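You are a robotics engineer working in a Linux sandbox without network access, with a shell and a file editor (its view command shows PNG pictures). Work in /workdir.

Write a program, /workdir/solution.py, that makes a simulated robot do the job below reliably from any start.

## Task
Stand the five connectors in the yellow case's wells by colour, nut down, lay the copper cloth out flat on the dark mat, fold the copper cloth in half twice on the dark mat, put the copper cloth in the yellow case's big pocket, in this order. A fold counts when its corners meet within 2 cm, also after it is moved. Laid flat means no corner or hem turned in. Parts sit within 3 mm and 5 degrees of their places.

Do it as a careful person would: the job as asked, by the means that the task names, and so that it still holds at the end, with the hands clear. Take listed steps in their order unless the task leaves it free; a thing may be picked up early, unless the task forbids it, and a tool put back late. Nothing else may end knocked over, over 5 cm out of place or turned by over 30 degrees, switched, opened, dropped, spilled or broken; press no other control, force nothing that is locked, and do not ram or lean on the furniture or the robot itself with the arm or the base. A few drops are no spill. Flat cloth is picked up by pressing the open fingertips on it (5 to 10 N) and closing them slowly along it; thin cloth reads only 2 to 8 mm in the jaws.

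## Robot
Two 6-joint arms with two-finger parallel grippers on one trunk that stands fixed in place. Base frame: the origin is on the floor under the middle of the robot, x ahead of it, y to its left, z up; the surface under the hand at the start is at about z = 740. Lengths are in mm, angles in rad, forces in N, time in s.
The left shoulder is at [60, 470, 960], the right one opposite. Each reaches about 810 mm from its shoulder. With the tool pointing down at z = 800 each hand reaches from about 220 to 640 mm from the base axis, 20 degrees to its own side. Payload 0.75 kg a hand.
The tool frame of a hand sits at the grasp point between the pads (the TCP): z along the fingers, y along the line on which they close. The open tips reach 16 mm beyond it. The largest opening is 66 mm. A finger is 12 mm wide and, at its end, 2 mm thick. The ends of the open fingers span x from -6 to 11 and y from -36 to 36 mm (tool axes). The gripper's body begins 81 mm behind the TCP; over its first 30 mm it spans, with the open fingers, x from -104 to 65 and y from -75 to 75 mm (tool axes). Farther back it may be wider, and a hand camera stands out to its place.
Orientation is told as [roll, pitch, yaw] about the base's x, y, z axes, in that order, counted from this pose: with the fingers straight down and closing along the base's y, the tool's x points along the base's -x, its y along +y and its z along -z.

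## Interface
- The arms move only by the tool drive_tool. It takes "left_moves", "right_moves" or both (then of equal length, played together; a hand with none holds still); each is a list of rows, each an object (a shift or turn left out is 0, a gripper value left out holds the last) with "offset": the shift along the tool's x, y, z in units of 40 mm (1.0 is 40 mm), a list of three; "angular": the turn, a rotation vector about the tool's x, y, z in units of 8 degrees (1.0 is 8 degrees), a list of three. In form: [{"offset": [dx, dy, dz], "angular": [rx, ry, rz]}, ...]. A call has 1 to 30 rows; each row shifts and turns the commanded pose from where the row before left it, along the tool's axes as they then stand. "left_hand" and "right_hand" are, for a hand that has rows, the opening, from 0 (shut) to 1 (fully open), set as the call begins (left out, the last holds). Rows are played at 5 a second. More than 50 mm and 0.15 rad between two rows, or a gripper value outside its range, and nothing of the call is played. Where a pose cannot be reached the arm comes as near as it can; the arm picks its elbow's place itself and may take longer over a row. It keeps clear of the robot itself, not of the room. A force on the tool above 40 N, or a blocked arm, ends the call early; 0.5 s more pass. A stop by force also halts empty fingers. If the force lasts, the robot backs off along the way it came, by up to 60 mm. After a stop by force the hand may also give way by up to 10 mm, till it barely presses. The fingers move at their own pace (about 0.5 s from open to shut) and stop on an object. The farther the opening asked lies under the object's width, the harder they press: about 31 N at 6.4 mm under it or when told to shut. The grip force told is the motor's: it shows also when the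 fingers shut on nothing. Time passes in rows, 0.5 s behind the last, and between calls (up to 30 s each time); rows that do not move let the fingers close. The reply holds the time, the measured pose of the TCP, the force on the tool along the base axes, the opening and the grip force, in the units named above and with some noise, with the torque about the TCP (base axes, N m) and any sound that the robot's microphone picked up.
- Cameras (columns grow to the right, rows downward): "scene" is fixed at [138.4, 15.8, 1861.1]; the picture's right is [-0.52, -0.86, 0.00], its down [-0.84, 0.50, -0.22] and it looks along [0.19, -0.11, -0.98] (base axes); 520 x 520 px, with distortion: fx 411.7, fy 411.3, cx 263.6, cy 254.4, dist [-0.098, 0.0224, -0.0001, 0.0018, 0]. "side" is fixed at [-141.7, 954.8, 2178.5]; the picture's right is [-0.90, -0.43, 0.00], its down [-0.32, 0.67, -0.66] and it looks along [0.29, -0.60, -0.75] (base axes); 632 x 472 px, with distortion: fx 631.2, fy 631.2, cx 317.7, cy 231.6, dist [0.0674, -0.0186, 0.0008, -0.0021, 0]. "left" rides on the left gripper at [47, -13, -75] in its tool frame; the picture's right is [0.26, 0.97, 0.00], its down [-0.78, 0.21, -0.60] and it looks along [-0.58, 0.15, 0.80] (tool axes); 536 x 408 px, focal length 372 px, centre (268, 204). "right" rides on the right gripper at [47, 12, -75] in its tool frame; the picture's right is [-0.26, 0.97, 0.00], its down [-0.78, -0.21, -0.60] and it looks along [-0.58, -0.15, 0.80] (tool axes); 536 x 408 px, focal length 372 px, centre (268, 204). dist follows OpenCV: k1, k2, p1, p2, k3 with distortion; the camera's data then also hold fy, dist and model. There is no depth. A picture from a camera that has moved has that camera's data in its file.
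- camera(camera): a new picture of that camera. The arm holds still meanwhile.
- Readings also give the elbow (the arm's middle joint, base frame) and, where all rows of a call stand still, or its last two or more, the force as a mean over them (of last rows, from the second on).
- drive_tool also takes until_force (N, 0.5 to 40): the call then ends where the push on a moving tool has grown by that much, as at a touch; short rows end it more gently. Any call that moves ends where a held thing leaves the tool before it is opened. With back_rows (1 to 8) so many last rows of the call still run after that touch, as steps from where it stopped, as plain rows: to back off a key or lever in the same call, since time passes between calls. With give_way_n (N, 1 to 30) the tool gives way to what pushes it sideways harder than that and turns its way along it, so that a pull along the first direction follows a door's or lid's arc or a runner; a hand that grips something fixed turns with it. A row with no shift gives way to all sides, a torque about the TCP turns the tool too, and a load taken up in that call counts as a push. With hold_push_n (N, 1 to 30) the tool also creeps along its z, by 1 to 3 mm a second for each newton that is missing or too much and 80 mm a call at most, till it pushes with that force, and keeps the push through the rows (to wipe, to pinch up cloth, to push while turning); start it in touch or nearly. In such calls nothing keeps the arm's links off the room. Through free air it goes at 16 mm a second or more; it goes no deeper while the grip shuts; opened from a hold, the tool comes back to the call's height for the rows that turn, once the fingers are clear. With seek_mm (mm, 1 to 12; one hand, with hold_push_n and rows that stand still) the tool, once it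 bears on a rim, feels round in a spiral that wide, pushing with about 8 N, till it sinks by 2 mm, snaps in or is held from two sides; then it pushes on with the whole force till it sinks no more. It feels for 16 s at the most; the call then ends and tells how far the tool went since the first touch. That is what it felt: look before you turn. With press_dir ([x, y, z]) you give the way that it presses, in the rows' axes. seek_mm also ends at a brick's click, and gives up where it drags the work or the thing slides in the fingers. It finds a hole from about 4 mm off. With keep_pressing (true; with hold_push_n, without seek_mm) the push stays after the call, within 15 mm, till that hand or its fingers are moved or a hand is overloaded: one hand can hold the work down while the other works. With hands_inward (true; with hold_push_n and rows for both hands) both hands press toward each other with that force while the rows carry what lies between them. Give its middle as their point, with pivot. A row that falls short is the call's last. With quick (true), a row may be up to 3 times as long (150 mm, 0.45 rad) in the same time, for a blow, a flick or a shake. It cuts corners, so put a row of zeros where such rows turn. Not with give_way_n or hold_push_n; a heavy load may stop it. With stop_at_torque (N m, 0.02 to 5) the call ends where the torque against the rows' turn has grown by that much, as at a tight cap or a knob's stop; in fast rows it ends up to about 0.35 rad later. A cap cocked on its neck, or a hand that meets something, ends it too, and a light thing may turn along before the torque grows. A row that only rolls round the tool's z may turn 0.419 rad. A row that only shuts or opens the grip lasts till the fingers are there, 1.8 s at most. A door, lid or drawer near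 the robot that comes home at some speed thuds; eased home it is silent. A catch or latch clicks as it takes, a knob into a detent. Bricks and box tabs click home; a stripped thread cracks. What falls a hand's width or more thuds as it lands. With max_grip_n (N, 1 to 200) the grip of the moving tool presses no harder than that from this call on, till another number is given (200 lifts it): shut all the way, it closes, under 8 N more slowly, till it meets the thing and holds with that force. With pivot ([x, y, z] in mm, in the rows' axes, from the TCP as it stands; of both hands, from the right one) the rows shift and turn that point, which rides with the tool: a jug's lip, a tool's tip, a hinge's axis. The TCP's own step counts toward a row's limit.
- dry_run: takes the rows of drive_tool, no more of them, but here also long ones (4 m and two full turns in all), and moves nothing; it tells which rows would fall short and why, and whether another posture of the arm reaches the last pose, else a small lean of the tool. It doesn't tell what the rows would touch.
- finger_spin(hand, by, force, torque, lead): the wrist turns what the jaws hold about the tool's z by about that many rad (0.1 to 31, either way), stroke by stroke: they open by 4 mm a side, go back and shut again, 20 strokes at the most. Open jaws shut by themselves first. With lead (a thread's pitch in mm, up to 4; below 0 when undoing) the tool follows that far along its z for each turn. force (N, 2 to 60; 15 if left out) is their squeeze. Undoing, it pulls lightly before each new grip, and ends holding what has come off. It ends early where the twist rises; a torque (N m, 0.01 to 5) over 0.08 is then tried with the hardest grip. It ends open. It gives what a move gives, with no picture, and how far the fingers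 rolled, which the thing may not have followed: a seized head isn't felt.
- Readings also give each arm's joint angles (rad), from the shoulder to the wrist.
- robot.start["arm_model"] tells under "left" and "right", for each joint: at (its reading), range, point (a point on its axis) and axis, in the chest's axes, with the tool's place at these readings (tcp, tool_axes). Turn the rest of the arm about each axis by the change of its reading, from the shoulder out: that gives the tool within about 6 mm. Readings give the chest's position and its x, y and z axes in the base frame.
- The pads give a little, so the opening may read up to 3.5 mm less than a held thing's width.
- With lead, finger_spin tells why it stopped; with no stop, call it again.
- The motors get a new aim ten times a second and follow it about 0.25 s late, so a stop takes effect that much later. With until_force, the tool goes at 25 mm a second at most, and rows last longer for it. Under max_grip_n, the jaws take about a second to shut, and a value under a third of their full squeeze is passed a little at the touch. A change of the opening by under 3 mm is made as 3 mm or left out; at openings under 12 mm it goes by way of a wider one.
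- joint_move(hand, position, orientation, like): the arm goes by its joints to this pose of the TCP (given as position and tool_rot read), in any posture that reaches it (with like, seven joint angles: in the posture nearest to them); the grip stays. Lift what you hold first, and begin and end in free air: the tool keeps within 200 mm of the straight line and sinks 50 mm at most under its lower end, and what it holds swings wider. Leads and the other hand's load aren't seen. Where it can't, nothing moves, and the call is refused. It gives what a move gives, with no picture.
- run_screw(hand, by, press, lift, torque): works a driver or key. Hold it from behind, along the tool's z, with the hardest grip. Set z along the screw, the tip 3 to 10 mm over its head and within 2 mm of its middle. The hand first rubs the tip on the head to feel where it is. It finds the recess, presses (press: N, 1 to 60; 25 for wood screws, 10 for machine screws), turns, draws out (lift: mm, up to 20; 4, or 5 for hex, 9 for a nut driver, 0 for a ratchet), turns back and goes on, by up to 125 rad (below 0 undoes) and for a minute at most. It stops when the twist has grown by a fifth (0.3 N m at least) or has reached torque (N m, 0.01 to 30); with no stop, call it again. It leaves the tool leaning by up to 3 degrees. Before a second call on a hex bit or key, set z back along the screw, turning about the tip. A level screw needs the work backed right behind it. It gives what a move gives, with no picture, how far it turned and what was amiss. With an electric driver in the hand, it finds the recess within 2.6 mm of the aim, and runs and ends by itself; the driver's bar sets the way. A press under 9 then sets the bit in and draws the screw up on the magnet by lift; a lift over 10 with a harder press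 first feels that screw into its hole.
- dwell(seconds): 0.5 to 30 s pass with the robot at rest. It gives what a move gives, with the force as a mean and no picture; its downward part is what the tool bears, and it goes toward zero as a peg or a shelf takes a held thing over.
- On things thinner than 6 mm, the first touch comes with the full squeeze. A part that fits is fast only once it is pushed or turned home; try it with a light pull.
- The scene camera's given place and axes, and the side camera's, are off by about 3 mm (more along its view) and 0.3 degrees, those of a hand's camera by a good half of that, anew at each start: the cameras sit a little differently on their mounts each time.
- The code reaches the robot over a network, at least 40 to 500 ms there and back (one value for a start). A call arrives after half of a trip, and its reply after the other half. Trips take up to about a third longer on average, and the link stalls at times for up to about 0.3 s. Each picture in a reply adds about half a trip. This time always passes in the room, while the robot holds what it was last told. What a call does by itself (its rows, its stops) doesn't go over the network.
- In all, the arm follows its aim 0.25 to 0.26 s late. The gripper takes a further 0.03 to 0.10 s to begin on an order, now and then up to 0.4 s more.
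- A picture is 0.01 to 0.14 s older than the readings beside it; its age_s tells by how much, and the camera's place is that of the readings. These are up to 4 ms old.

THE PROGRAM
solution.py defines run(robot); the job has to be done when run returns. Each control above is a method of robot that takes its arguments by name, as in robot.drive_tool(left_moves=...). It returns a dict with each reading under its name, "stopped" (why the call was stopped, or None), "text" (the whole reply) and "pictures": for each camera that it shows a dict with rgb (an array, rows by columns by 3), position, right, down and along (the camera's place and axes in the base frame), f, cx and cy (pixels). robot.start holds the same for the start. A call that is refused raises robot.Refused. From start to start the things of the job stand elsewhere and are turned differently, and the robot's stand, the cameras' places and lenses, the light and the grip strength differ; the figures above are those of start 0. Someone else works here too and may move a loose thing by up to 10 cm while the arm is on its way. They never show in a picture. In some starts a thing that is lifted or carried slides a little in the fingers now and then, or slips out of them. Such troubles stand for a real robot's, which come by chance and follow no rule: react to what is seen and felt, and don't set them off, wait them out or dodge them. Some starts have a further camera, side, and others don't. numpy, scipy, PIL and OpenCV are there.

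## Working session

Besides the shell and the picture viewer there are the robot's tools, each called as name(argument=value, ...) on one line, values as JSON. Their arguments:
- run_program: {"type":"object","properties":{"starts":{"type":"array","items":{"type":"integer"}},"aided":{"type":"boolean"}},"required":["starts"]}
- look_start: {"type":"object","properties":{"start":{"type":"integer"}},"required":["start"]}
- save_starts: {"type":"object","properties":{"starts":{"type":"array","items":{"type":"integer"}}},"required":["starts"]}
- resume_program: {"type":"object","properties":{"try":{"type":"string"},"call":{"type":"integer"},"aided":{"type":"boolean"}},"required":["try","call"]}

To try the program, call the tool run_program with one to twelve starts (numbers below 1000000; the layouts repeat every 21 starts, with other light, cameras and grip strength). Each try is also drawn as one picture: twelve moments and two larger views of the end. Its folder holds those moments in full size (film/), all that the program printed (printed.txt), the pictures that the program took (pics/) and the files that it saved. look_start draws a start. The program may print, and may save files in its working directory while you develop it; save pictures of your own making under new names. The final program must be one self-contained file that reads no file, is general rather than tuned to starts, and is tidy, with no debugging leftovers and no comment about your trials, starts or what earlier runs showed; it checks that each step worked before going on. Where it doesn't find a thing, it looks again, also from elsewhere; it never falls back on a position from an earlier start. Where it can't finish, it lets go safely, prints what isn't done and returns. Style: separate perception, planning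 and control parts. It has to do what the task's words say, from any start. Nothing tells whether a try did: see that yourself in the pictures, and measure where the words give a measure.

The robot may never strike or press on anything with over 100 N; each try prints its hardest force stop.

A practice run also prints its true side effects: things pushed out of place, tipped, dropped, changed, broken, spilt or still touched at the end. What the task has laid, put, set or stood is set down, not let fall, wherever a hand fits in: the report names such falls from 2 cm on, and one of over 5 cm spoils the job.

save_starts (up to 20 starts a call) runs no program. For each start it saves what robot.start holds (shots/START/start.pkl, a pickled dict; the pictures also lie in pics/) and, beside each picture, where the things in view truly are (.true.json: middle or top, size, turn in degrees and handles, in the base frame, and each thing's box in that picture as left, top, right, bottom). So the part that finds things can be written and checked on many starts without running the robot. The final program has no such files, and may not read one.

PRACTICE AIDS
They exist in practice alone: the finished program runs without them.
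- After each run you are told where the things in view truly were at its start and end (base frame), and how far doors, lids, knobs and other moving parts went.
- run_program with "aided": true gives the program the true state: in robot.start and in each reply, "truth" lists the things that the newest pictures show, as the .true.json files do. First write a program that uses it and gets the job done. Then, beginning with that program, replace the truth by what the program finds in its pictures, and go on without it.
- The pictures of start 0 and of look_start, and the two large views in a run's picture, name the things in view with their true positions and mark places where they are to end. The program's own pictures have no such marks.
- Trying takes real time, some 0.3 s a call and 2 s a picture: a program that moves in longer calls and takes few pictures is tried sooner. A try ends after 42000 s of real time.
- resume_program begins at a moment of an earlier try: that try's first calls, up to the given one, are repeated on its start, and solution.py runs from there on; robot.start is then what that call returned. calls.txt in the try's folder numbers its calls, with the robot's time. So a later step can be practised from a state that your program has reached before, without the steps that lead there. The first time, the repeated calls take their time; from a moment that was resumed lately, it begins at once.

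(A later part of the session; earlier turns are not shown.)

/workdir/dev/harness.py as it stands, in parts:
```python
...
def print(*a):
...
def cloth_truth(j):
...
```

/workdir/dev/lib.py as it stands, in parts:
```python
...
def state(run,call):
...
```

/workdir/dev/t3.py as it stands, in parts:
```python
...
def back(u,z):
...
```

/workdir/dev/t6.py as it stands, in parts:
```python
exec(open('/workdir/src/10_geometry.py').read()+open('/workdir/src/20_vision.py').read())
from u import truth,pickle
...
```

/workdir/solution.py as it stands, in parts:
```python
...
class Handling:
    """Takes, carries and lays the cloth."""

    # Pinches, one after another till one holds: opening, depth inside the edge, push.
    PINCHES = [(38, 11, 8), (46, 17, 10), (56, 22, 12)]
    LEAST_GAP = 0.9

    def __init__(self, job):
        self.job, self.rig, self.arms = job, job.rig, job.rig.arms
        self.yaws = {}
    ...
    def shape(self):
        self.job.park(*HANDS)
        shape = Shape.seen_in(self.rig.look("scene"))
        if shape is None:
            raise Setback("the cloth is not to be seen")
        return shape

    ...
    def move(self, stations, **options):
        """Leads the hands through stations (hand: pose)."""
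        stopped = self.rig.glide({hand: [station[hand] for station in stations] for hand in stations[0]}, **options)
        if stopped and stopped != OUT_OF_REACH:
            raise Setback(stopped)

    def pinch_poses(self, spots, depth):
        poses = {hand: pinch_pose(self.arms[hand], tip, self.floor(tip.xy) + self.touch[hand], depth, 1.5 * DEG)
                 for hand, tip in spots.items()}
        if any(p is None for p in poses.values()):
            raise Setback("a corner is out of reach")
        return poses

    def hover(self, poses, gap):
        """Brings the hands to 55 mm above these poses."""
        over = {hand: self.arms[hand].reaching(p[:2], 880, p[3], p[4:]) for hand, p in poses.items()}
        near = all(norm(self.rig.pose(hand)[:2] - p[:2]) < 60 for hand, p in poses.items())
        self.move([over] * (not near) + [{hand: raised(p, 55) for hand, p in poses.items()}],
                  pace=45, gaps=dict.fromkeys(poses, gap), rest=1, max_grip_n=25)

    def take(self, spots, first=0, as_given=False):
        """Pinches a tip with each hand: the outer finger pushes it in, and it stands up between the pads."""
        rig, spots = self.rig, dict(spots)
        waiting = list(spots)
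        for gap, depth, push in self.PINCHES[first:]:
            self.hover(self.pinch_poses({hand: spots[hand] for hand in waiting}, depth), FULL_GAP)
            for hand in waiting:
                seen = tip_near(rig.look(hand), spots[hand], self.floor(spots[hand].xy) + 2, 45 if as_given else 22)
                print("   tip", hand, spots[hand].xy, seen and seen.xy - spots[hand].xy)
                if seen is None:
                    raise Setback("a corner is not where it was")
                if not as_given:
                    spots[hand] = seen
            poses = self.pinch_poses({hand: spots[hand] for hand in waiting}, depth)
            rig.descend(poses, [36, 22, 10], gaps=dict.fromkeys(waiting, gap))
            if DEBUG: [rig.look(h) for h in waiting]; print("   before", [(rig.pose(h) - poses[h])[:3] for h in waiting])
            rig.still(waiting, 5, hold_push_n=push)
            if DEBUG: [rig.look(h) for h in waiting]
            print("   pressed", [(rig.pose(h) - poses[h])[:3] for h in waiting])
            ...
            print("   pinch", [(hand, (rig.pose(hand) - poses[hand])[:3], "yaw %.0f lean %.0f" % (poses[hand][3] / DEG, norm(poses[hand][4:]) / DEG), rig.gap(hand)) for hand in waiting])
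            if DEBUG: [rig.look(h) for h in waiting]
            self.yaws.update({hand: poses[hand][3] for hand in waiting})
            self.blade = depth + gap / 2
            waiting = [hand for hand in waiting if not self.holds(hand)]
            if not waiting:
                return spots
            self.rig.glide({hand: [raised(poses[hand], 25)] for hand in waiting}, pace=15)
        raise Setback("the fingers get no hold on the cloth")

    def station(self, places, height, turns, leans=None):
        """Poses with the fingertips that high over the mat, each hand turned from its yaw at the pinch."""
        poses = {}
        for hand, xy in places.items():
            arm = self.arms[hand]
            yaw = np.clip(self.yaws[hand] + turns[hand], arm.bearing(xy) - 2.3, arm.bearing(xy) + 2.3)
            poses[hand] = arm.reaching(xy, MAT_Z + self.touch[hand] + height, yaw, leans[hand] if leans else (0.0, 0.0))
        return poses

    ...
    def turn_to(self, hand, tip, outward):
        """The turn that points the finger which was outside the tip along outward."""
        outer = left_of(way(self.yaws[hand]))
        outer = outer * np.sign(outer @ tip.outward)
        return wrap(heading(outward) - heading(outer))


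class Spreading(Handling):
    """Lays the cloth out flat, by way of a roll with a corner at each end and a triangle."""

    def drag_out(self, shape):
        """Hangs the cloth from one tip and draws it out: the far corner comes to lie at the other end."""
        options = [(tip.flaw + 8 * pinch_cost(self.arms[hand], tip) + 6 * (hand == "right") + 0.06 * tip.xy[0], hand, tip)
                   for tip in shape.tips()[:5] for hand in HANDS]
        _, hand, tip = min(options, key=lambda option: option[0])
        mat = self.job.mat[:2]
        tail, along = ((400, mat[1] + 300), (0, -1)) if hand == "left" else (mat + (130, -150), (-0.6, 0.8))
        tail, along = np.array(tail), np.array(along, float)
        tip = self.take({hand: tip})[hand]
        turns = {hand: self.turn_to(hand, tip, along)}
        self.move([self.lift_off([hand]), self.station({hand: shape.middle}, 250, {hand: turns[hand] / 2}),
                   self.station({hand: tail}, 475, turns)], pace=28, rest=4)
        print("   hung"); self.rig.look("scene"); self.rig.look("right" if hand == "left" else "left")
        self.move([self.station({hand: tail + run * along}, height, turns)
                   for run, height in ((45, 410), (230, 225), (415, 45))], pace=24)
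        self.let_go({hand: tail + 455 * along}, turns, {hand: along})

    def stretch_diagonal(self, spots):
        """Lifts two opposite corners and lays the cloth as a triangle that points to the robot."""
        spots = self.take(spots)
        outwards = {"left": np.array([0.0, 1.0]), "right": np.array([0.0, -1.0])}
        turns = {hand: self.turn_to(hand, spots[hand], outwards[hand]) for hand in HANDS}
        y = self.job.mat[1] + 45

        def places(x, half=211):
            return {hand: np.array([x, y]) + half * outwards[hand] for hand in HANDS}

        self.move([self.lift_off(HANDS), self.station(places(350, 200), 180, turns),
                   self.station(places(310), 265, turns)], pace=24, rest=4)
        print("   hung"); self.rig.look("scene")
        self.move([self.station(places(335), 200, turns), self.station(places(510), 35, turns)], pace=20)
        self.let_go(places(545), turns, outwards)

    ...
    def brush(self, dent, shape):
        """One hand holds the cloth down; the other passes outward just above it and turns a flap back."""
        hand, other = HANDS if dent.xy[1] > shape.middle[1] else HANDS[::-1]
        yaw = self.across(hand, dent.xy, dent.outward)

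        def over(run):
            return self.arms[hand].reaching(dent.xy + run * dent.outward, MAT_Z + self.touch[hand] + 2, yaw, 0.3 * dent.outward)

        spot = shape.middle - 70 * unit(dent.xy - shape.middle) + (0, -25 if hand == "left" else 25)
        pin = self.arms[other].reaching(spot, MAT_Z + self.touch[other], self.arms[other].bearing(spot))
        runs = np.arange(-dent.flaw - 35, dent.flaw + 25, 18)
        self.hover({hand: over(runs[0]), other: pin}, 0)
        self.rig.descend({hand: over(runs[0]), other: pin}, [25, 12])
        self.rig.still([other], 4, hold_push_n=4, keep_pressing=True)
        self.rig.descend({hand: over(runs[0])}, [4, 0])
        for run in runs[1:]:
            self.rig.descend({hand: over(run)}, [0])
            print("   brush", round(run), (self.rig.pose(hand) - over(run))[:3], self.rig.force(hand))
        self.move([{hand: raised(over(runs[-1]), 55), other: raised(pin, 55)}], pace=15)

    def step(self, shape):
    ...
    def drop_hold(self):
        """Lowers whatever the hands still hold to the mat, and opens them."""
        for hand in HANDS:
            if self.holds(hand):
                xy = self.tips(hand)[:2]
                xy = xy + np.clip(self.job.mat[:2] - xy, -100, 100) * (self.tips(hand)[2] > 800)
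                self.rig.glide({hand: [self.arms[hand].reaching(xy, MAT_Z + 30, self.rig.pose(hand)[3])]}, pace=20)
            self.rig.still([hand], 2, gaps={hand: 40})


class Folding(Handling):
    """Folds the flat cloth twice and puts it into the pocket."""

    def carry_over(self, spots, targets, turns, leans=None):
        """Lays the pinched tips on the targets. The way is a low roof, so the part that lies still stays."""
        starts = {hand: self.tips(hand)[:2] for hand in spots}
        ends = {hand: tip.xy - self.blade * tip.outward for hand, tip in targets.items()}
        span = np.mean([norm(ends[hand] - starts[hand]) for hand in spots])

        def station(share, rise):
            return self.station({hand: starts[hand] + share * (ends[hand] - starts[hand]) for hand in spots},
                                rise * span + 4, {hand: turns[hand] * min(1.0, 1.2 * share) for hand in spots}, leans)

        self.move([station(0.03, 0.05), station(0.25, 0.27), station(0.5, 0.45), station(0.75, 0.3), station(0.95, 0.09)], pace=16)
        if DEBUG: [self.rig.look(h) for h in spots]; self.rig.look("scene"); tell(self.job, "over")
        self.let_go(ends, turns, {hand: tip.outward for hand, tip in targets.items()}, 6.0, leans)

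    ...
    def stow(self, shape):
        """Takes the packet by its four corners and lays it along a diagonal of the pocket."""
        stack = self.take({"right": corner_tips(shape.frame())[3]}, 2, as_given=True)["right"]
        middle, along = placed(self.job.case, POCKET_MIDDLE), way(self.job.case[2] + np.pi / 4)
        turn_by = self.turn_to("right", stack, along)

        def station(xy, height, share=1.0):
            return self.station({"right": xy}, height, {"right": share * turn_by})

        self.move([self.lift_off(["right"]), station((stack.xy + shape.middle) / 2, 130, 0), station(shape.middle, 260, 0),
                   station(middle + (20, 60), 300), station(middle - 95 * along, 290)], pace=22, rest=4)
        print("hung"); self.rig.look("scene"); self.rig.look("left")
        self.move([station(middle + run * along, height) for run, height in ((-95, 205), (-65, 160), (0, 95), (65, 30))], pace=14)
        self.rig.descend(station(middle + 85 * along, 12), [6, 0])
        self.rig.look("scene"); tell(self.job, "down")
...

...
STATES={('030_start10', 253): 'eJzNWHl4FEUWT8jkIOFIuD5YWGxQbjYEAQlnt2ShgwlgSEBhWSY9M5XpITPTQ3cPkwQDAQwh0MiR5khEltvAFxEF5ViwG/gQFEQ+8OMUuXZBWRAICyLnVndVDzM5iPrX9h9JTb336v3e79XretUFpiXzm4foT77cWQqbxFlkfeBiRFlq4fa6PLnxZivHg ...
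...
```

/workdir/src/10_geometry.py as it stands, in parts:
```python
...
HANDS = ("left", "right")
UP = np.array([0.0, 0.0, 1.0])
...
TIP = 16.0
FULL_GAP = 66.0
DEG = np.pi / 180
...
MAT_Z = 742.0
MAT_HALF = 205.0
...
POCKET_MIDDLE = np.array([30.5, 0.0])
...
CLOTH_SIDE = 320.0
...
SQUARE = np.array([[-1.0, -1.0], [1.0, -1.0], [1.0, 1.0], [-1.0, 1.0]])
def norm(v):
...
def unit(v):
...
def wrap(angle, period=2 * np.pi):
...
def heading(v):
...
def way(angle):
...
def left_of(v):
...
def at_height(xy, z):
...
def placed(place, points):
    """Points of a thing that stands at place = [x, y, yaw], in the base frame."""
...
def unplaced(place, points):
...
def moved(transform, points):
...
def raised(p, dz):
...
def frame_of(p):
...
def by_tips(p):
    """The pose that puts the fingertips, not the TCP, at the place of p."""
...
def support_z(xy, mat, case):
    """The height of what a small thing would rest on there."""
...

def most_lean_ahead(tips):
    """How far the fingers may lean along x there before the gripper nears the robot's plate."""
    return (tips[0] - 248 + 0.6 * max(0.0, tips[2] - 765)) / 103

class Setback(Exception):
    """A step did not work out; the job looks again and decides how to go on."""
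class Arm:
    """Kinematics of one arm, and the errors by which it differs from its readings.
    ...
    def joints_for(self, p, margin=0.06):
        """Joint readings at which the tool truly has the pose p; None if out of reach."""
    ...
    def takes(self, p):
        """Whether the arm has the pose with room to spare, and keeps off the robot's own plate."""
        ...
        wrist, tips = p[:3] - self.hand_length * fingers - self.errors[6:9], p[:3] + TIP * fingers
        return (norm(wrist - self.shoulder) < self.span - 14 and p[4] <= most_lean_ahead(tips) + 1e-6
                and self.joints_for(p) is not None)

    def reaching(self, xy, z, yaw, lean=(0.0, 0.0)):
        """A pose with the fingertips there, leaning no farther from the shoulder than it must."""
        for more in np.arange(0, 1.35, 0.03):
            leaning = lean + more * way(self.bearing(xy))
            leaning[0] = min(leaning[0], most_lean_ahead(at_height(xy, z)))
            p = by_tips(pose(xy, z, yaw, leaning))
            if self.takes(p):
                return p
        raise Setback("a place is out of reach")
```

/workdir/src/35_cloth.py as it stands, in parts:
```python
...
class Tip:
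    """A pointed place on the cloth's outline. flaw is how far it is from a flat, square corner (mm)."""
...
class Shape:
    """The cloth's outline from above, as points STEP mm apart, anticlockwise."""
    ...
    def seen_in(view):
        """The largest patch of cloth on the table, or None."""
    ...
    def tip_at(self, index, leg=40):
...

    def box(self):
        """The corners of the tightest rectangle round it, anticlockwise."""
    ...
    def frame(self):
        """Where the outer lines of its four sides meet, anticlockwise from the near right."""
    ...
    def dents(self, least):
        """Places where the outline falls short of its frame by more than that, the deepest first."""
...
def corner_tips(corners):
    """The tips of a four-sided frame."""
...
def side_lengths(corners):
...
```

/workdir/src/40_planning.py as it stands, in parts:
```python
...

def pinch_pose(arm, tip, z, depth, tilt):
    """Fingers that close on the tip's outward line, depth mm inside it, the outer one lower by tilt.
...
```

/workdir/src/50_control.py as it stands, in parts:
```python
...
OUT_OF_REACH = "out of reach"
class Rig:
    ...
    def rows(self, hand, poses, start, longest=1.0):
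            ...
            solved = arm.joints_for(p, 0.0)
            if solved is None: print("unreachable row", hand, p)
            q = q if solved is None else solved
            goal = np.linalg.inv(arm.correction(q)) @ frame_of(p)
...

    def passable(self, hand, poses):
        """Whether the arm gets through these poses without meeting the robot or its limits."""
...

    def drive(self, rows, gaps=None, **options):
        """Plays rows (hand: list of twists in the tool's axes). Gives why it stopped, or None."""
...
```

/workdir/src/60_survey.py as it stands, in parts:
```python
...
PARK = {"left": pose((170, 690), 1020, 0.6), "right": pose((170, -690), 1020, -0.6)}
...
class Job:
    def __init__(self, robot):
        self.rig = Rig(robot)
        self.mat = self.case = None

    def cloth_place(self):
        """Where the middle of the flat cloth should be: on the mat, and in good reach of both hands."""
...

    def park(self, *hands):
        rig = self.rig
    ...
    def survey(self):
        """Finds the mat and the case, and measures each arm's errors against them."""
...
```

```bash
cd /workdir; cp src/80_cloth.py dev/old_80_cloth.py; python3 - <<'E'
s=open('src/40_planning.py').read()
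a=s.index('def pinch_pose(')
s=s[:a]+'''def pinch_pose(arm, tip, z, depth, tilt=0.0, bias=0.0, liked_lean=0.0):
    """Fingers that close on the tip's outward line, depth mm inside it, the outer one lower by tilt.

    Both fingertips have to bear, so the hand may only lean across that line. Where that is not
    enough to reach, the line is turned. bias tells which of two opposite yaws is wanted.
    """
    xy = tip.xy - depth * tip.outward
    bearing = arm.bearing(xy)
    swing = bias + wrap(heading(tip.outward) + np.pi / 2 - bearing - bias, np.pi)
    for share in np.arange(1, -0.01, -0.05):
        yaw = bearing + share * swing
        closing = left_of(way(yaw)) * np.sign(left_of(way(yaw)) @ tip.outward)
        for lean in sorted(np.arange(-0.36, 0.63, 0.03), key=lambda lean: abs(lean - liked_lean)):
            p = by_tips(pose(xy, z, yaw, lean * way(yaw) - tilt * closing))
            if arm.takes(p) and arm.joints_for(raised(p, 55)) is not None:
                return p
    return None


def pinch_cost(arm, tip):
    """How awkward the tip is for this arm, in rad of leaning and turning."""
    p = pinch_pose(arm, tip, MAT_Z, 11)
    if p is None:
        return np.inf
    return norm(p[4:]) + 2 * abs(way(p[3]) @ tip.outward)


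def share_out(arms, tips):
    """Gives two tips to the hands. Returns how awkward that is, and which hand takes which."""
    spots = dict(zip(HANDS, sorted(tips, key=lambda tip: -tip.xy[1])))
    across = unit(spots["left"].xy - spots["right"].xy)[1]
    return sum(pinch_cost(arms[hand], spots[hand]) for hand in HANDS) + 1 - across, spots


def turns_over(spots, shape):
    """Whether cloth that is lifted by these tips and drawn toward the robot lands on its other face."""
    return left_of(spots["left"].xy - spots["right"].xy) @ (shape.middle - spots["right"].xy) > 0


def best_edge(arms, pairs, shape):
    """Of pairs of neighbouring corners, the one to lay the cloth by. Turning it over undoes curls."""
    def cost(pair):
        awkward, spots = share_out(arms, pair)
        return 10 * awkward + pair[0].flaw + pair[1].flaw - 10 * turns_over(spots, shape)

    return share_out(arms, min(pairs, key=cost))[1]


def best_tip(arm, shape):
    """The tip of a heap that looks most like a free corner; None if the arm reaches none."""
    costs = {tip: tip.flaw + 8 * pinch_cost(arm, tip) + 0.1 * tip.xy[0] for tip in shape.tips()[:6]}
    return min((tip for tip in costs if np.isfinite(costs[tip])), key=costs.get, default=None)


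def cloth_place(mat):
    """Where the middle of the flat cloth should be: on the mat, and in good reach of both hands."""
    return np.array([np.clip(448, mat[0] - 32, mat[0] + 25), np.clip(-30, mat[1] - 28, mat[1] + 28)])


def is_square(shape):
    """Whether all of the cloth lies open, but for its corners."""
    return shape.share > 0.94 and side_lengths(shape.frame()).min() > CLOTH_SIDE - 16


def lies_ready(shape, mat):
    """Whether the open cloth lies on the mat, straight and in reach."""
    corners = shape.frame()
    askew = heading(corners[1] + corners[2] - corners[0] - corners[3])
    return (np.abs(unplaced(mat, corners)).max() < MAT_HALF + 2 and abs(askew) < 10 * DEG
            and norm(shape.middle - cloth_place(mat)) < 35 and corners[:, 0].min() > 262)
'''
open('src/40_planning.py','w').write(s)

s=open('src/35_cloth.py').read()
s=s.replace('''    def box(self):''','''    def apex(self, ends):
        """The tip farthest from the line through the ends, and how far that is."""
        across = left_of(unit(ends[0].xy - ends[1].xy))
        heights = (self.points - ends[0].xy) @ across
        index = np.abs(heights).argmax()
        return self.tip_at(int(index)), abs(heights[index])

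    def box(self):''')
open('src/35_cloth.py','w').write(s)

s=open('src/10_geometry.py').read()
s=s.replace('''def most_lean_ahead(tips):
    """How far the fingers may lean along x there before the gripper nears the robot's plate."""
    return (tips[0] - 248 + 0.6 * max(0.0, tips[2] - 765)) / 103''','''def most_lean_ahead(tips, yaw):
    """How far the fingers may lean along x there before the gripper nears the robot's plate."""
    return (tips[0] - 244 - 13 * abs(np.sin(yaw)) + 0.6 * max(0.0, tips[2] - 765)) / 103''')
s=s.replace("most_lean_ahead(tips) + 1e-6","most_lean_ahead(tips, p[3]) + 1e-6").replace("most_lean_ahead(at_height(xy, z)))","most_lean_ahead(at_height(xy, z), yaw))")
a=s.index('    def reaching(')
s=s[:a]+'''    def reaching(self, xy, z, yaw, lean=(0.0, 0.0)):
        """A pose with the fingertips there, as near to that yaw and lean as the arm allows."""
        bearing = self.bearing(xy)
        for share in (1.0, 0.8, 0.5, 0.0):
            turned = bearing + share * (yaw - bearing)
            for more in np.arange(0, 1.35, 0.03):
                leaning = share * np.asarray(lean) + more * way(bearing)
                leaning[0] = min(leaning[0], most_lean_ahead(at_height(xy, z), turned))
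                p = by_tips(pose(xy, z, turned, leaning))
                if self.takes(p):
                    return p
                if norm(p[:3] - self.shoulder) < 560:
                    break
        raise Setback("a place is out of reach")
'''
open('src/10_geometry.py','w').write(s)

s=open('src/50_control.py').read()
s=s.replace('''            if solved is None: print("unreachable row", hand, p)\n''','')
a=s.index('    def passable(');b=s.index('    def drive(')
s=s[:a]+s[b:]
open('src/50_control.py','w').write(s)

s=open('src/60_survey.py').read()
a=s.index('    def cloth_place(');b=s.index('    def park(')
s=s[:a]+s[b:]
s=s.replace("        self.mat = self.case = None\n","        self.mat = self.case = None\n        self.touch = np.array([2.0, 2.0])\n")
open('src/60_survey.py','w').write(s)
E
cat > src/80_cloth.py <<'E'


# Pinches, one after another till one holds: opening, depth inside the edge, push, tilt.
ONE_LAYER = [(38, 11, 8, 1.5 * DEG), (46, 17, 10, 1.5 * DEG), (56, 22, 12, 1.5 * DEG)]
TWO_LAYERS = [(48, 20, 10, 2 * DEG), (58, 25, 12, 2 * DEG)]
FOUR_LAYERS = [(60, 26, 12, 3 * DEG), (66, 30, 14, 3 * DEG)]
SIDE = {"left": 1, "right": -1}


class Handling:
    """Takes, carries and lays the cloth."""

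    def __init__(self, job):
        self.job, self.rig, self.arms = job, job.rig, job.rig.arms
        self.yaws, self.blades = {}, {}

    def shape(self):
        self.job.park(*HANDS)
        shape = Shape.seen_in(self.rig.look("scene"))
        if shape is None:
            raise Setback("the cloth is not to be seen")
        return shape

    def floor(self, hand, xy=None):
        """The height at which this hand meets what lies under the cloth."""
        z = MAT_Z if xy is None else support_z(xy, self.job.mat, self.job.case)
        return z + self.job.touch[HANDS.index(hand)]

    def holds(self, hand):
        return 0.9 < self.rig.gap(hand) < 20

    def tips(self, hand):
        return moved(self.rig.tool(hand), TIP * UP)

    def move(self, stations, **options):
        """Leads the hands through stations (hand: pose)."""
        stopped = self.rig.glide({hand: [station[hand] for station in stations] for hand in stations[0]}, **options)
        if stopped and stopped != OUT_OF_REACH:
            raise Setback(stopped)

    def carry(self, stations, **options):
        self.move(stations, **options)
        if not all(self.holds(hand) for hand in stations[0]):
            raise Setback("the cloth has left the fingers")

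    def hover(self, poses, gap):
        """Brings the hands to 55 mm above these poses."""
        over = {hand: self.arms[hand].reaching(p[:2], 880, p[3], p[4:]) for hand, p in poses.items()}
        near = all(norm(self.rig.pose(hand)[:2] - p[:2]) < 60 for hand, p in poses.items())
        self.move([over] * (not near) + [{hand: raised(p, 55) for hand, p in poses.items()}],
                  pace=45, gaps=dict.fromkeys(poses, gap), rest=1, max_grip_n=25)

    def pinch_poses(self, spots, depth, tilt, bias, leans):
        poses = {hand: pinch_pose(self.arms[hand], tip, self.floor(hand, tip.xy), depth, tilt, bias, leans.get(hand, 0.0))
                 for hand, tip in spots.items()}
        if any(p is None for p in poses.values()):
            raise Setback("a corner is out of reach")
        return poses

    def take(self, spots, pinches=ONE_LAYER, as_given=False, bias=0.0, leans=None):
        """Pinches a tip with each hand: the outer finger pushes it in, and it stands up between the pads.

        The hands' cameras confirm the tips and, unless they are to be taken as given, refine them.
        """
        spots, waiting = dict(spots), list(spots)
        for gap, depth, push, tilt in pinches:
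            def planned():
                return self.pinch_poses({hand: spots[hand] for hand in waiting}, depth, tilt, bias, leans or {})

            self.hover(planned(), FULL_GAP)
            for hand in waiting:
                tip = spots[hand]
                seen = tip_near(self.rig.look(hand), tip, self.floor(hand, tip.xy), 45 if as_given else 22)
                if seen is None:
                    raise Setback("a corner is not where it was")
                spots[hand] = tip if as_given else seen
            self.pinch(planned(), gap, push)
            self.blades.update(dict.fromkeys(waiting, depth + gap / 2))
            waiting = [hand for hand in waiting if not self.holds(hand)]
            if not waiting:
                return spots
            self.move([self.lift_off(waiting)], pace=15)
        raise Setback("the fingers get no hold on the cloth")

    def pinch(self, poses, gap, push):
        """Presses the open fingertips down at these poses and closes them."""
        rig = self.rig
        rig.descend({hand: p - np.r_[11 * p[4:], 0, 0, 0, 0] for hand, p in poses.items()}, [36, 22, 10],
                    gaps=dict.fromkeys(poses, gap))
        rig.still(poses, 5, hold_push_n=push)
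        for hand, p in poses.items():
            self.job.touch[HANDS.index(hand)] += 0.5 * np.clip(rig.pose(hand)[2] - p[2], -3, 3)
            self.yaws[hand] = p[3]
        rig.still(poses, 5, gaps=dict.fromkeys(poses, 0), hold_push_n=push)

    def station(self, places, height, turns, leans=None):
        """Poses with the fingertips that high over the mat, each hand turned from its yaw at the pinch."""
        poses = {}
        for hand, xy in places.items():
            arm = self.arms[hand]
            yaw = np.clip(self.yaws[hand] + turns[hand], arm.bearing(xy) - 2.0, arm.bearing(xy) + 2.0)
            poses[hand] = arm.reaching(xy, self.floor(hand) + height, yaw, leans[hand] if leans else (0.0, 0.0))
        return poses

    def lift_off(self, hands):
        return {hand: raised(self.rig.pose(hand), 30) for hand in hands}

    def release(self, targets, turns, leans=None, height=20.0):
        """Lets the held tips unroll onto the targets from a little above, so that they get no crease."""
        leans = leans or {hand: -0.35 * tip.outward for hand, tip in targets.items()}
        places = {hand: tip.xy - (self.blades[hand] + 0.35 * height) * tip.outward for hand, tip in targets.items()}
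        low = self.station(places, height, turns, leans)
        self.rig.descend(low, [7, 0])
        self.rig.still(targets, 1, gaps=dict.fromkeys(targets, 26))
        away = {}
        for hand, tip in targets.items():
            run = np.clip(EASY_REACH - norm(places[hand] - self.arms[hand].shoulder[:2]), 0, 32)
            away.update(self.station({hand: places[hand] + run * tip.outward}, height + 8, turns, leans))
        self.move([away, {hand: raised(p, 50) for hand, p in away.items()}], pace=12)

    def turn_to(self, hand, tip, outward):
        """The turn that points the finger which was outside the tip along outward."""
        outer = left_of(way(self.yaws[hand]))
        outer = outer * np.sign(outer @ tip.outward)
        return wrap(heading(outward) - heading(outer))

    def let_go(self):
        """Lowers whatever the hands still hold to the mat, and opens them."""
        holding = [hand for hand in HANDS if self.holds(hand)]
        places = {hand: self.tips(hand)[:2] for hand in holding}
        if any(self.tips(hand)[2] > MAT_Z + 40 for hand in holding):
            middle = np.mean(list(places.values()), 0)
            shift = np.clip((420, self.job.mat[1] / 2) - middle, -400, 400)
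            turns = dict.fromkeys(holding, 0.0)
            places = {hand: xy + shift for hand, xy in places.items()}
            height = max(self.tips(hand)[2] for hand in holding) - MAT_Z
            self.rig.glide({hand: [self.station({hand: xy}, z, turns)[hand] for z in (max(height, 130), 30)]
                            for hand, xy in places.items()}, pace=20)
        self.rig.still(HANDS, 2, gaps=dict.fromkeys(HANDS, 40))


EASY_REACH = 700.0


class Spreading(Handling):
    """Lays the cloth out flat, by way of a roll with a corner at each end and a triangle."""

    MOST_STEPS = 12
    MOST_DENT = 10.0

    def run(self):
        """Gives the flat cloth's shape."""
        history = []
        for _ in range(self.MOST_STEPS):
            shape = self.shape()
            if is_square(shape) and lies_ready(shape, self.job.mat) and not shape.dents(self.MOST_DENT):
                return shape
            step, *arguments = self.next_step(shape, history)
            history.append(step)
            try:
                step(*arguments)
            except Setback:
                self.let_go()
        raise Setback("the cloth does not come to lie flat")

    def next_step(self, shape, history):
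        ends = shape.ends()
        apex, height = shape.apex(ends)
        long = norm(ends[0].xy - ends[1].xy) > 385
        if is_square(shape) and lies_ready(shape, self.job.mat) and history[-2:] != [self.brush] * 2:
            return self.brush, shape.dents(self.MOST_DENT)[0], shape
        if shape.share > 0.68:
            corners = shape.corners()
            return self.lay_by_edge, best_edge(self.arms, zip(corners, corners[1:] + corners[:1]), shape), shape
        if long and height > 150:
            return self.lay_by_edge, best_edge(self.arms, [(apex, end) for end in ends], shape), shape
        if long:
            return self.stretch_diagonal, share_out(self.arms, ends)[1]
        if history[-1:] == [self.drag_out] and shape.middle[1] > 100:
            return self.drag_out, max(ends, key=lambda tip: tip.xy[1]), shape
        return self.drag_out, best_tip(self.arms["left"], shape), shape

    def drag_out(self, tip, shape):
        """Hangs the cloth from one tip and draws it out: the far corner comes to lie at the other end."""
        tail, along = np.array([400.0, 390.0]), np.array([0.0, -1.0])
        tip = self.take({"left": tip})["left"]
        turn_by = self.turn_to("left", tip, along)

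        def station(xy, height, share=1.0):
            return self.station({"left": xy}, height, {"left": share * turn_by})

        self.carry([self.lift_off(["left"]), station(shape.middle, 250, 0.5), station(tail, 475)], pace=28, rest=4)
        self.carry([station(tail + run * along, height) for run, height in ((45, 410), (230, 225), (415, 50))], pace=24)
        self.release({"left": Tip(tail + 480 * along, along)}, {"left": turn_by}, {"left": (0.0, 0.0)})

    def stretch_diagonal(self, spots):
        """Lifts two opposite corners and lays the cloth as a triangle that points to the robot."""
        spots = self.take(spots)
        outwards = {hand: np.array([0.0, SIDE[hand]]) for hand in HANDS}
        turns = {hand: self.turn_to(hand, spots[hand], outwards[hand]) for hand in HANDS}
        y, diagonal = self.job.mat[1] / 2 + 40, CLOTH_SIDE * np.sqrt(2)

        def station(x, height, slack=-8):
            return self.station({hand: (x, y) + (diagonal / 2 - self.blades[hand] - slack) * outwards[hand]
                                 for hand in HANDS}, height, turns)

        self.carry([self.lift_off(HANDS), station(350, 180, 0), station(310, 265)], pace=24, rest=4)
        self.carry([station(335, 200), station(510, 40)], pace=20)
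        self.release({hand: Tip((540, y) + (diagonal / 2 + 8) * outwards[hand], outwards[hand]) for hand in HANDS},
                     turns, {hand: -0.3 * outwards[hand] for hand in HANDS})

    def lay_by_edge(self, spots, shape):
        """Lifts two neighbouring corners, wipes the far hem open, and lays the cloth toward the robot."""
        spots = self.take(spots)
        swing = wrap(np.pi / 2 - heading(spots["left"].xy - spots["right"].xy))
        turns = {hand: swing - 1.35 * SIDE[hand] * turns_over(spots, shape) for hand in HANDS}
        middle = cloth_place(self.job.mat)
        targets = {hand: Tip(middle + (-CLOTH_SIDE / 2, SIDE[hand] * (CLOTH_SIDE / 2 + 4)), (-1, SIDE[hand]))
                   for hand in HANDS}

        def places(run, slack=0.0):
            return {hand: tip.xy - self.blades[hand] * tip.outward + (run, -SIDE[hand] * slack)
                    for hand, tip in targets.items()}

        half_way = {hand: (spots[hand].xy + xy) / 2 for hand, xy in places(200, 8).items()}
        self.carry([self.lift_off(HANDS), self.station(half_way, 170, dict.fromkeys(HANDS, swing / 2)),
                    self.station(places(230, 3), 320, turns), self.station(places(310), 345, turns)], pace=25, rest=3)
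        self.carry([self.station(places(run), height, turns) for run, height in
                    ((250, 270), (160, 215), (50, 215), (15, 345), (320, 345))], pace=25, rest=4)
        self.carry([self.station(places(run), height, turns) for run, height in ((290, 290), (150, 140), (40, 42))], pace=20)
        self.release(targets, turns)

    def brush(self, dent, shape):
        """One hand holds the cloth down; the other passes outward just above it and turns a flap back."""
        hand, other = HANDS if dent.xy[1] > shape.middle[1] else HANDS[::-1]
        arm = self.arms[hand]
        yaw = arm.bearing(dent.xy) + wrap(heading(dent.outward) - arm.bearing(dent.xy), np.pi)

        def over(run):
            return arm.reaching(dent.xy + run * dent.outward, self.floor(hand) + 5, yaw)

        spot = shape.middle - 40 * unit(dent.xy - shape.middle) + (0, 25 * SIDE[other])
        pin = self.arms[other].reaching(spot, self.floor(other), self.arms[other].bearing(spot))
        runs = np.linspace(-dent.flaw - 25, dent.flaw + 8, 4)
        self.hover({hand: over(runs[0] - 12), other: pin}, 0)
        self.rig.descend({hand: over(runs[0] - 12), other: pin}, [25, 10])
        self.rig.still([other], 4, hold_push_n=4, keep_pressing=True)
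        self.rig.descend({hand: over(runs[0] - 6)}, [3])
        for run in runs:
            self.rig.descend({hand: over(run)}, [0])
        self.move([{hand: raised(over(runs[-1]), 55), other: raised(pin, 55)}], pace=15)


class Folding(Handling):
    """Folds the flat cloth twice and puts it into the pocket."""

    def carry_over(self, targets, turns, leans=None):
        """Lays the pinched tips on the targets. The way is a low roof, so the part that lies still stays."""
        starts = {hand: self.tips(hand)[:2] for hand in targets}
        ends = {hand: tip.xy - self.blades[hand] * tip.outward for hand, tip in targets.items()}
        span = np.mean([norm(ends[hand] - starts[hand]) for hand in targets])

        def station(share, rise):
            return self.station({hand: starts[hand] + share * (ends[hand] - starts[hand]) for hand in targets},
                                rise * span + 4, {hand: turns[hand] * min(1.0, 1.3 * share) for hand in targets}, leans)

        self.carry([station(0.03, 0.05), station(0.25, 0.27), station(0.5, 0.45), station(0.72, 0.32), station(0.9, 0.15)], pace=16)
        self.release(targets, turns, leans)

    def fold_once(self, shape):
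        """Lays the far half on the near half."""
        near_right, far_right, far_left, near_left = corner_tips(shape.frame())
        self.take({"left": far_left, "right": far_right}, as_given=True)
        self.carry_over({"left": near_left, "right": near_right}, {"left": -1.35, "right": 1.35})

    def fold_again(self, shape):
        """Lays the left half on the right half, after drawing the strip into the left arm's reach."""
        near_right, far_right, far_left, near_left = corner_tips(shape.frame())
        along = unit(far_left.xy - far_right.xy)
        far_left.outward, far_right.outward = (unit(side * along - 0.42 * left_of(along)) for side in (1, -1))
        self.take({"left": far_left, "right": near_left}, TWO_LAYERS, as_given=True, leans={"left": -0.18, "right": 0.24})
        shoulder = self.arms["left"].shoulder[:2]
        shift = along * next(run for run in range(0, 200, 5) if norm(far_right.xy + (run + 45) * along - shoulder) < EASY_REACH)
        leans = {"left": (-0.1, -0.2), "right": (0.1, 0.55)}
        if shift.any():
            self.carry([self.station({hand: self.tips(hand)[:2] + share * shift for hand in HANDS}, 8, dict.fromkeys(HANDS, 0.0), leans)
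                        for share in (0.1, 1.0)], pace=10)
        self.carry_over({"left": Tip(far_right.xy + shift, far_right.outward), "right": Tip(near_right.xy + shift, near_right.outward)},
                        {"left": 0.8, "right": -1.45}, leans)

    def stow(self, shape):
        """Takes the packet by its four corners and lays it along a diagonal of the pocket."""
        stack = self.take({"right": corner_tips(shape.frame())[0]}, FOUR_LAYERS, as_given=True, bias=0.6)["right"]
        self.job.case = self.job.case
        middle, along = placed(self.job.case, POCKET_MIDDLE), way(self.job.case[2] + 0.75 * np.pi)
        turn_by = self.turn_to("right", stack, along)

        def station(xy, height, share=1.0):
            return self.station({"right": xy}, height, {"right": share * turn_by})

        self.carry([self.lift_off(["right"]), station((stack.xy + shape.middle) / 2, 115, 0), station(shape.middle, 200, 0),
                    station(shape.middle + (50, 0), 270, 0.3), station(middle + (40, 40), 270), station(middle - 115 * along, 250)],
                   pace=22, rest=4)
        self.carry([station(middle + run * along, height) for run, height in ((-115, 190), (-70, 160), (-10, 110), (35, 55))], pace=14)
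        self.release({"right": Tip(middle + 118 * along, along)}, {"right": turn_by}, {"right": (0.0, 0.0)}, 14.0)
E
cat > dev/c4.py <<'E'

def _fmt(a):
    if isinstance(a,Tip): return 'Tip(%s,%d,f%.0f)'%(a.xy.round().astype(int).tolist(),heading(a.outward)/DEG,a.flaw)
    if isinstance(a,dict): return '{'+' '.join(k[0]+':'+_fmt(v) for k,v in a.items())+'}'
    if isinstance(a,(Shape,list)): return ''
    if isinstance(a,np.ndarray): return str(a.round().astype(int).tolist())
    return '%.2f'%a if isinstance(a,float) else str(a)
SUM=[]
def _wrap(cls,name,after=None,short=None):
    f=getattr(cls,name)
    def g(self,*a,**k):
        if short: print('[%d] %s'%(NCALL[0],name.upper()),*[_fmt(x) for x in a]); SUM.append(short)
        try: r=f(self,*a,**k)
        except Setback as e:
            if short: print('   SETBACK',e); SUM.append('!')
            raise
        if after: after(self,r,*a,**k)
        return r
    setattr(cls,name,g)
def _shape(self,shape):
    t=cloth_truth(self.job); F=shape.frame(); ends=shape.ends()
    c=np.array(t['own_corners']) if t else np.zeros((4,3))
    print('[%d] SHAPE %.3f/%s'%(NCALL[0],shape.share,t and t['lies_open']),'len %.0f h %.0f'%(norm(ends[0].xy-ends[1].xy),shape.apex(ends)[1]),'true',c.astype(int).tolist())
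    if shape.share>.68 or isinstance(self,Folding): print('      frame',F.round().astype(int).tolist(),side_lengths(F).round().astype(int).tolist(),[_fmt(d) for d in shape.dents(6)])
    SUM.append('%d'%(100*t['lies_open']) if t else '?')
    if isinstance(self,Folding) and t:
        D=norm(c[:,None]-c[None]); Dxy=norm(c[:,None,:2]-c[None,:,:2])
        if t['lies_open']>.4: m=lambda D:np.sort(D,1)[:,1].max()
        else: m=lambda D:D.max()
        print('      MEET xy %.0f xyz %.0f'%(m(Dxy),m(D))); SUM.append('(%.0f/%.0f)'%(m(Dxy),m(D)))
def _pinch(self,r,poses,gap,push):
    print('   pinch %d'%gap,[(h[0],(self.rig.pose(h)-p)[:3].round().astype(int).tolist(),'yaw %.0f lean %.0f'%(p[3]/DEG,norm(p[4:])/DEG),self.rig.gap(h)) for h,p in poses.items()])
def _release(self,r,targets,*a,**k):
    if isinstance(self,Folding): print('   released',_fmt(targets))
_wrap(Handling,'shape',_shape); _wrap(Handling,'pinch',_pinch); _wrap(Handling,'release',_release)
for n,s in (('drag_out','D'),('stretch_diagonal','S'),('lay_by_edge','L'),('brush','B')): _wrap(Spreading,n,short=s)
for n,s in (('fold_once','F1'),('fold_again','F2'),('stow','W')): _wrap(Folding,n,short=s)
E
cat > dev/e16.py <<'E'
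def experiment(job):
    try:
        if not STATES: job.survey()
        print('mat',job.mat,'case',job.case)
        S=Spreading(job); S.MOST_STEPS=7; F=Folding(job)
        try: shape=S.run()
        except Setback as e:
            shape=S.shape()
            if shape.share<.9: raise
        F.fold_once(shape); shape=F.shape(); F.fold_again(shape); job.rig.look('right'); shape=F.shape(); F.stow(shape); job.rig.look('right'); F.shape()
    finally: builtins.print(*SUM)
E
cd dev; cat > t22.py <<'E'
from lib import *
# dry plan of the folds with a fake rig; hand to hand room
st=state('030_start10',253)
rd=st['rig']['readings']
SPH=np.array([(0,0,-5,10),(0,0,-50,26),(-3,55,-98,32),(-3,-55,-98,32),(-3,0,-98,36),(-92,0,-112,33),(-55,0,-135,18),(52,0,-85,20),(0,0,-150,35),(0,0,-200,38)],float)
def room(a,b):
    A,B=moved(frame_of(a),SPH[:,:3]),moved(frame_of(b),SPH[:,:3]); D=norm(A[:,None]-B[None])-SPH[:,3][:,None]-SPH[:,3][None]
    return D.min(),np.unravel_index(D.argmin(),D.shape)
class FakeRig:
    def __init__(s):
        s.arms={h:Arm(rd['arm_model'][h],np.array(rd['chest position'])) for h in HANDS}; s.P=dict(PARK); s.g=dict.fromkeys(HANDS,2.); s.worst=(999,); s.log=[]; s.q={}
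    def pose(s,h): return s.P[h]
    def tool(s,h): return frame_of(s.P[h])
    def gap(s,h): return 2.
    def look(s,c): return None
    def glide(s,paths,**k):
        n=len(next(iter(paths.values()))); worst=(999,); bad=0; jump=0
        for i in range(n):
            a=dict(s.P)
            for t in np.linspace(0,1,9)[1:]:
                for h in paths:
                    s.P[h]=a[h]+t*(paths[h][i]-a[h]); q=s.arms[h].joints_for(s.P[h],0.0); bad+=q is None
                    if q is not None:
                        if h in s.q: jump=max(jump,np.abs(q-s.q[h]).max())
                        s.q[h]=q
                r=room(s.P['left'],s.P['right']); worst=min(worst,(round(r[0]),tuple(map(int,r[1])),i))
        s.log.append((worst,bad,round(jump/DEG),{h[0]:(s.P[h][:3].round().astype(int).tolist(),(s.P[h][3:]/DEG).round().astype(int).tolist()) for h in paths}))
    def descend(s,goals,heights,**k): s.glide({h:[raised(g,z) for z in heights] for h,g in goals.items()})
    def still(s,*a,**k): pass
tip_near=lambda v,tip,z,s:tip
def rect(c,w,h,a): 
    P=placed(np.r_[c,a*DEG],SQUARE*(w/2,h/2)); return Shape(np.vstack([np.linspace(a,b,200,endpoint=False) for a,b in zip(P,np.roll(P,-1,0))]))
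for mat,a in (((430,-80),0),((480,-80),6),((480,20),-6)):
    class J: pass
    j=J(); j.rig=FakeRig(); j.mat=np.r_[mat,0.]; j.case=j.mat+(5,-345,0); j.touch=np.array([2.,2.]); c=cloth_place(j.mat)
    F=Folding(j); S=Spreading(j)
    sq=rect(c,322,322,a); cs=sq.corners()
    for name,f in (('F1',lambda:F.fold_once(sq)),('F2',lambda:F.fold_again(rect(c-(80,0),163,324,a))),('W',lambda:F.stow(rect((c[0]-80,-65),163,163,a))),
                   ('Lfar',lambda:S.lay_by_edge({'left':cs[2],'right':cs[1]},sq)),('Lnear',lambda:S.lay_by_edge({'left':cs[3],'right':cs[0]},sq)),
                   ('D',lambda:S.drag_out(Tip((390,175),(-1,-1)),rect((450,280),200,200,0))),('S',lambda:S.stretch_diagonal({'left':Tip((400,380),(0,1)),'right':Tip((400,-80),(0,-1))})),
                   *[('B%d'%k,lambda k=k:S.brush(Tip(cs[k].xy-15*cs[k].outward,cs[k].outward,flaw=15),sq)) for k in range(4)]):
        j.rig.P=dict(PARK); j.rig.log=[]; j.rig.q={}
        try: f()
        except Setback as e: print('SETBACK',e)
        L=j.rig.log; print(mat,a,name,'room',min(l[0] for l in L),'bad',[l[1] for l in L],'jump',[l[2] for l in L])
        if name in sys.argv[1:]:
            for l in L: print('    ',l)
E
python3 t22.py F2
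```

```text
Traceback (most recent call last):
  File "/workdir/dev/t22.py", line 43, in <module>
    try: f()
         ~^^
  File "/workdir/dev/t22.py", line 38, in <lambda>
    for name,f in (('F1',lambda:F.fold_once(sq)),('F2',lambda:F.fold_again(rect(c-(80,0),163,324,a))),('W',lambda:F.stow(rect((c[0]-80,-65),163,163,a))),
                                ~~~~~~~~~~~^^^^
  File "<string>", line 1736, in fold_once
  File "<string>", line 1536, in take
  File "<string>", line 961, in tip_near
  File "<string>", line 831, in copper_map
AttributeError: 'NoneType' object has no attribute 'project'
```

```bash
cd /workdir/dev; sed -i 's/^tip_near=lambda/import lib; lib.tip_near=lambda/' t22.py; python3 t22.py F2
```

```text
(430, -80) 0 F1 room (46, (5, 5), 2) bad [0, 0, 0, 0, 0] jump [34, 0, 4, 5, 1]
(430, -80) 0 F2 room (8, (3, 5), 1) bad [0, 0, 0, 0, 0, 0] jump [37, 0, 7, 5, 2, 4]
     ((36, (7, 5), 1), 0, 37, {'l': ([445, 91, 816], [-23, -10, 2]), 'r': ([298, 94, 816], [45, 11, 8])})
     ((37, (7, 5), 0), 0, 0, {'l': ([447, 91, 771], [-23, -10, 2]), 'r': ([295, 92, 771], [45, 11, 8])})
     ((28, (3, 5), 0), 0, 7, {'l': ([445, 154, 771], [-23, -6, -11]), 'r': ([297, 146, 769], [45, 6, 32])})
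     ((8, (3, 5), 1), 0, 5, {'l': ([433, -80, 806], [23, 4, -26]), 'r': ([314, -104, 805], [-38, 6, 32])})
     ((22, (7, 2), 0), 0, 2, {'l': ([428, -99, 781], [23, 5, -29]), 'r': ([321, -126, 781], [-38, 6, 32])})
     ((27, (7, 2), 0), 0, 4, {'l': ([433, -112, 838], [23, 8, -33]), 'r': ([298, -149, 839], [-38, 6, 32])})
SETBACK a place is out of reach
(430, -80) 0 W room (659, (3, 5), 0) bad [0, 0] jump [25, 0]
SETBACK a place is out of reach
(430, -80) 0 Lfar room (85, (5, 5), 2) bad [0, 0, 0] jump [34, 0, 9]
SETBACK a place is out of reach
(430, -80) 0 Lnear room (100, (5, 5), 1) bad [0, 0, 0] jump [27, 0, 11]
SETBACK a place is out of reach
(430, -80) 0 D room (746, (5, 2), 0) bad [0, 0] jump [21, 0]
(430, -80) 0 S room (219, (3, 2), 1) bad [0, 0, 0, 0, 0, 0] jump [25, 0, 5, 6, 3, 1]
(430, -80) 0 B0 room (23, (3, 5), 0) bad [0, 0, 0, 0, 0, 0, 0, 0] jump [36, 1, 0, 0, 1, 1, 1, 1]
(430, -80) 0 B1 room (27, (5, 7), 0) bad [0, 0, 0, 0, 0, 0, 0, 0] jump [37, 1, 0, 0, 0, 0, 0, 1]
(430, -80) 0 B2 room (36, (7, 5), 0) bad [0, 0, 0, 0, 0, 0, 0, 0] jump [34, 1, 0, 0, 0, 0, 0, 1]
(430, -80) 0 B3 room (10, (5, 2), 0) bad [0, 0, 0, 0, 0, 0, 0, 0] jump [29, 1, 0, 0, 1, 1, 1, 1]
(480, -80) 6 F1 room (46, (5, 5), 2) bad [0, 0, 0, 0, 0] jump [33, 0, 3, 5, 2]
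(480, -80) 6 F2 room (18, (3, 5), 1) bad [0, 0, 0, 0, 0, 0] jump [38, 0, 7, 4, 2, 3]
     ((35, (7, 5), 1), 0, 38, {'l': ([429, 98, 816], [-17, -10, 1]), 'r': ([283, 85, 814], [51, 10, 9])})
     ((36, (7, 5), 0), 0, 0, {'l': ([431, 98, 771], [-17, -10, 1]), 'r': ([281, 84, 769], [51, 10, 9])})
     ((33, (7, 5), 0), 0, 7, {'l': ([424, 156, 771], [-17, -6, -11]), 'r': ([276, 133, 769], [51, 6, 32])})
     ((18, (3, 5), 1), 0, 4, {'l': ([436, -78, 806], [29, 4, -26]), 'r': ([320, -114, 805], [-32, 6, 32])})
     ((28, (7, 2), 0), 0, 2, {'l': ([434, -98, 781], [29, 6, -29]), 'r': ([329, -136, 781], [-32, 6, 32])})
     ((32, (7, 2), 0), 0, 3, {'l': ([440, -108, 838], [29, 8, -33]), 'r': ([309, -161, 839], [-32, 6, 32])})
SETBACK a place is out of reach
(480, -80) 6 W room (673, (3, 5), 0) bad [0, 0] jump [25, 0]
SETBACK a place is out of reach
(480, -80) 6 Lfar room (84, (5, 5), 2) bad [0, 0, 0] jump [33, 0, 10]
SETBACK a place is out of reach
(480, -80) 6 Lnear room (146, (5, 7), 1) bad [0, 0, 0] jump [29, 0, 11]
SETBACK a place is out of reach
(480, -80) 6 D room (746, (5, 2), 0) bad [0, 0] jump [21, 0]
(480, -80) 6 S room (219, (3, 2), 1) bad [0, 0, 0, 0, 0, 0] jump [25, 0, 5, 6, 3, 1]
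(480, -80) 6 B0 room (26, (3, 5), 0) bad [0, 0, 0, 0, 0, 0, 0, 0] jump [38, 1, 0, 0, 1, 1, 1, 1]
(480, -80) 6 B1 room (25, (5, 7), 0) bad [0, 0, 0, 0, 0, 0, 0, 0] jump [37, 1, 1, 0, 0, 0, 1, 1]
(480, -80) 6 B2 room (39, (7, 5), 0) bad [0, 0, 0, 0, 0, 0, 0, 0] jump [36, 1, 0, 0, 1, 0, 0, 1]
(480, -80) 6 B3 room (9, (5, 2), 0) bad [0, 0, 0, 0, 0, 0, 0, 0] jump [30, 1, 0, 0, 1, 1, 1, 1]
(480, 20) -6 F1 room (46, (5, 5), 2) bad [0, 0, 0, 0, 0] jump [35, 0, 4, 7, 1]
(480, 20) -6 F2 room (-1, (3, 5), 1) bad [0, 0, 0, 0, 0, 0] jump [42, 0, 6, 5, 2, 4]
     ((58, (7, 5), 1), 0, 42, {'l': ([459, 126, 816], [-29, -10, 3]), 'r': ([310, 142, 815], [39, 23, 16])})
     ((58, (7, 5), 0), 0, 0, {'l': ([461, 126, 771], [-29, -10, 3]), 'r': ([306, 139, 770], [39, 23, 16])})
     ((18, (3, 5), 0), 0, 6, {'l': ([461, 145, 771], [-29, -6, -11]), 'r': ([312, 150, 769], [39, 6, 32])})
     ((-1, (3, 5), 1), 0, 5, {'l': ([424, -87, 806], [17, 4, -26]), 'r': ([305, -99, 805], [-44, 6, 32])})
     ((17, (7, 2), 0), 0, 2, {'l': ([418, -106, 781], [17, 5, -29]), 'r': ([310, -122, 781], [-44, 6, 32])})
     ((23, (7, 2), 0), 0, 4, {'l': ([421, -119, 838], [17, 7, -32]), 'r': ([285, -142, 839], [-44, 6, 32])})
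SETBACK a place is out of reach
(480, 20) -6 W room (645, (3, 5), 0) bad [0, 0] jump [26, 0]
(480, 20) -6 Lfar room (63, (5, 5), 1) bad [0, 0, 0, 0, 0, 0, 0] jump [35, 1, 10, 7, 6, 5, 1]
(480, 20) -6 Lnear room (133, (7, 5), 1) bad [0, 0, 0, 0, 0, 0, 0] jump [25, 0, 10, 7, 6, 4, 1]
SETBACK a place is out of reach
(480, 20) -6 D room (746, (5, 2), 0) bad [0, 0] jump [21, 0]
(480, 20) -6 S room (219, (3, 2), 1) bad [0, 0, 0, 0, 0, 0] jump [25, 0, 4, 7, 3, 1]
(480, 20) -6 B0 room (12, (3, 5), 0) bad [0, 0, 0, 0, 0, 0, 0, 0] jump [36, 1, 0, 0, 1, 1, 1, 1]
(480, 20) -6 B1 room (30, (5, 7), 0) bad [0, 0, 0, 0, 0, 0, 0, 0] jump [35, 1, 0, 0, 0, 0, 0, 1]
(480, 20) -6 B2 room (26, (7, 5), 0) bad [0, 0, 0, 0, 0, 0, 0, 0] jump [35, 1, 0, 0, 0, 0, 0, 1]
(480, 20) -6 B3 room (14, (5, 2), 0) bad [0, 0, 0, 0, 0, 0, 0, 0] jump [36, 1, 0, 0, 1, 1, 1, 1]
```

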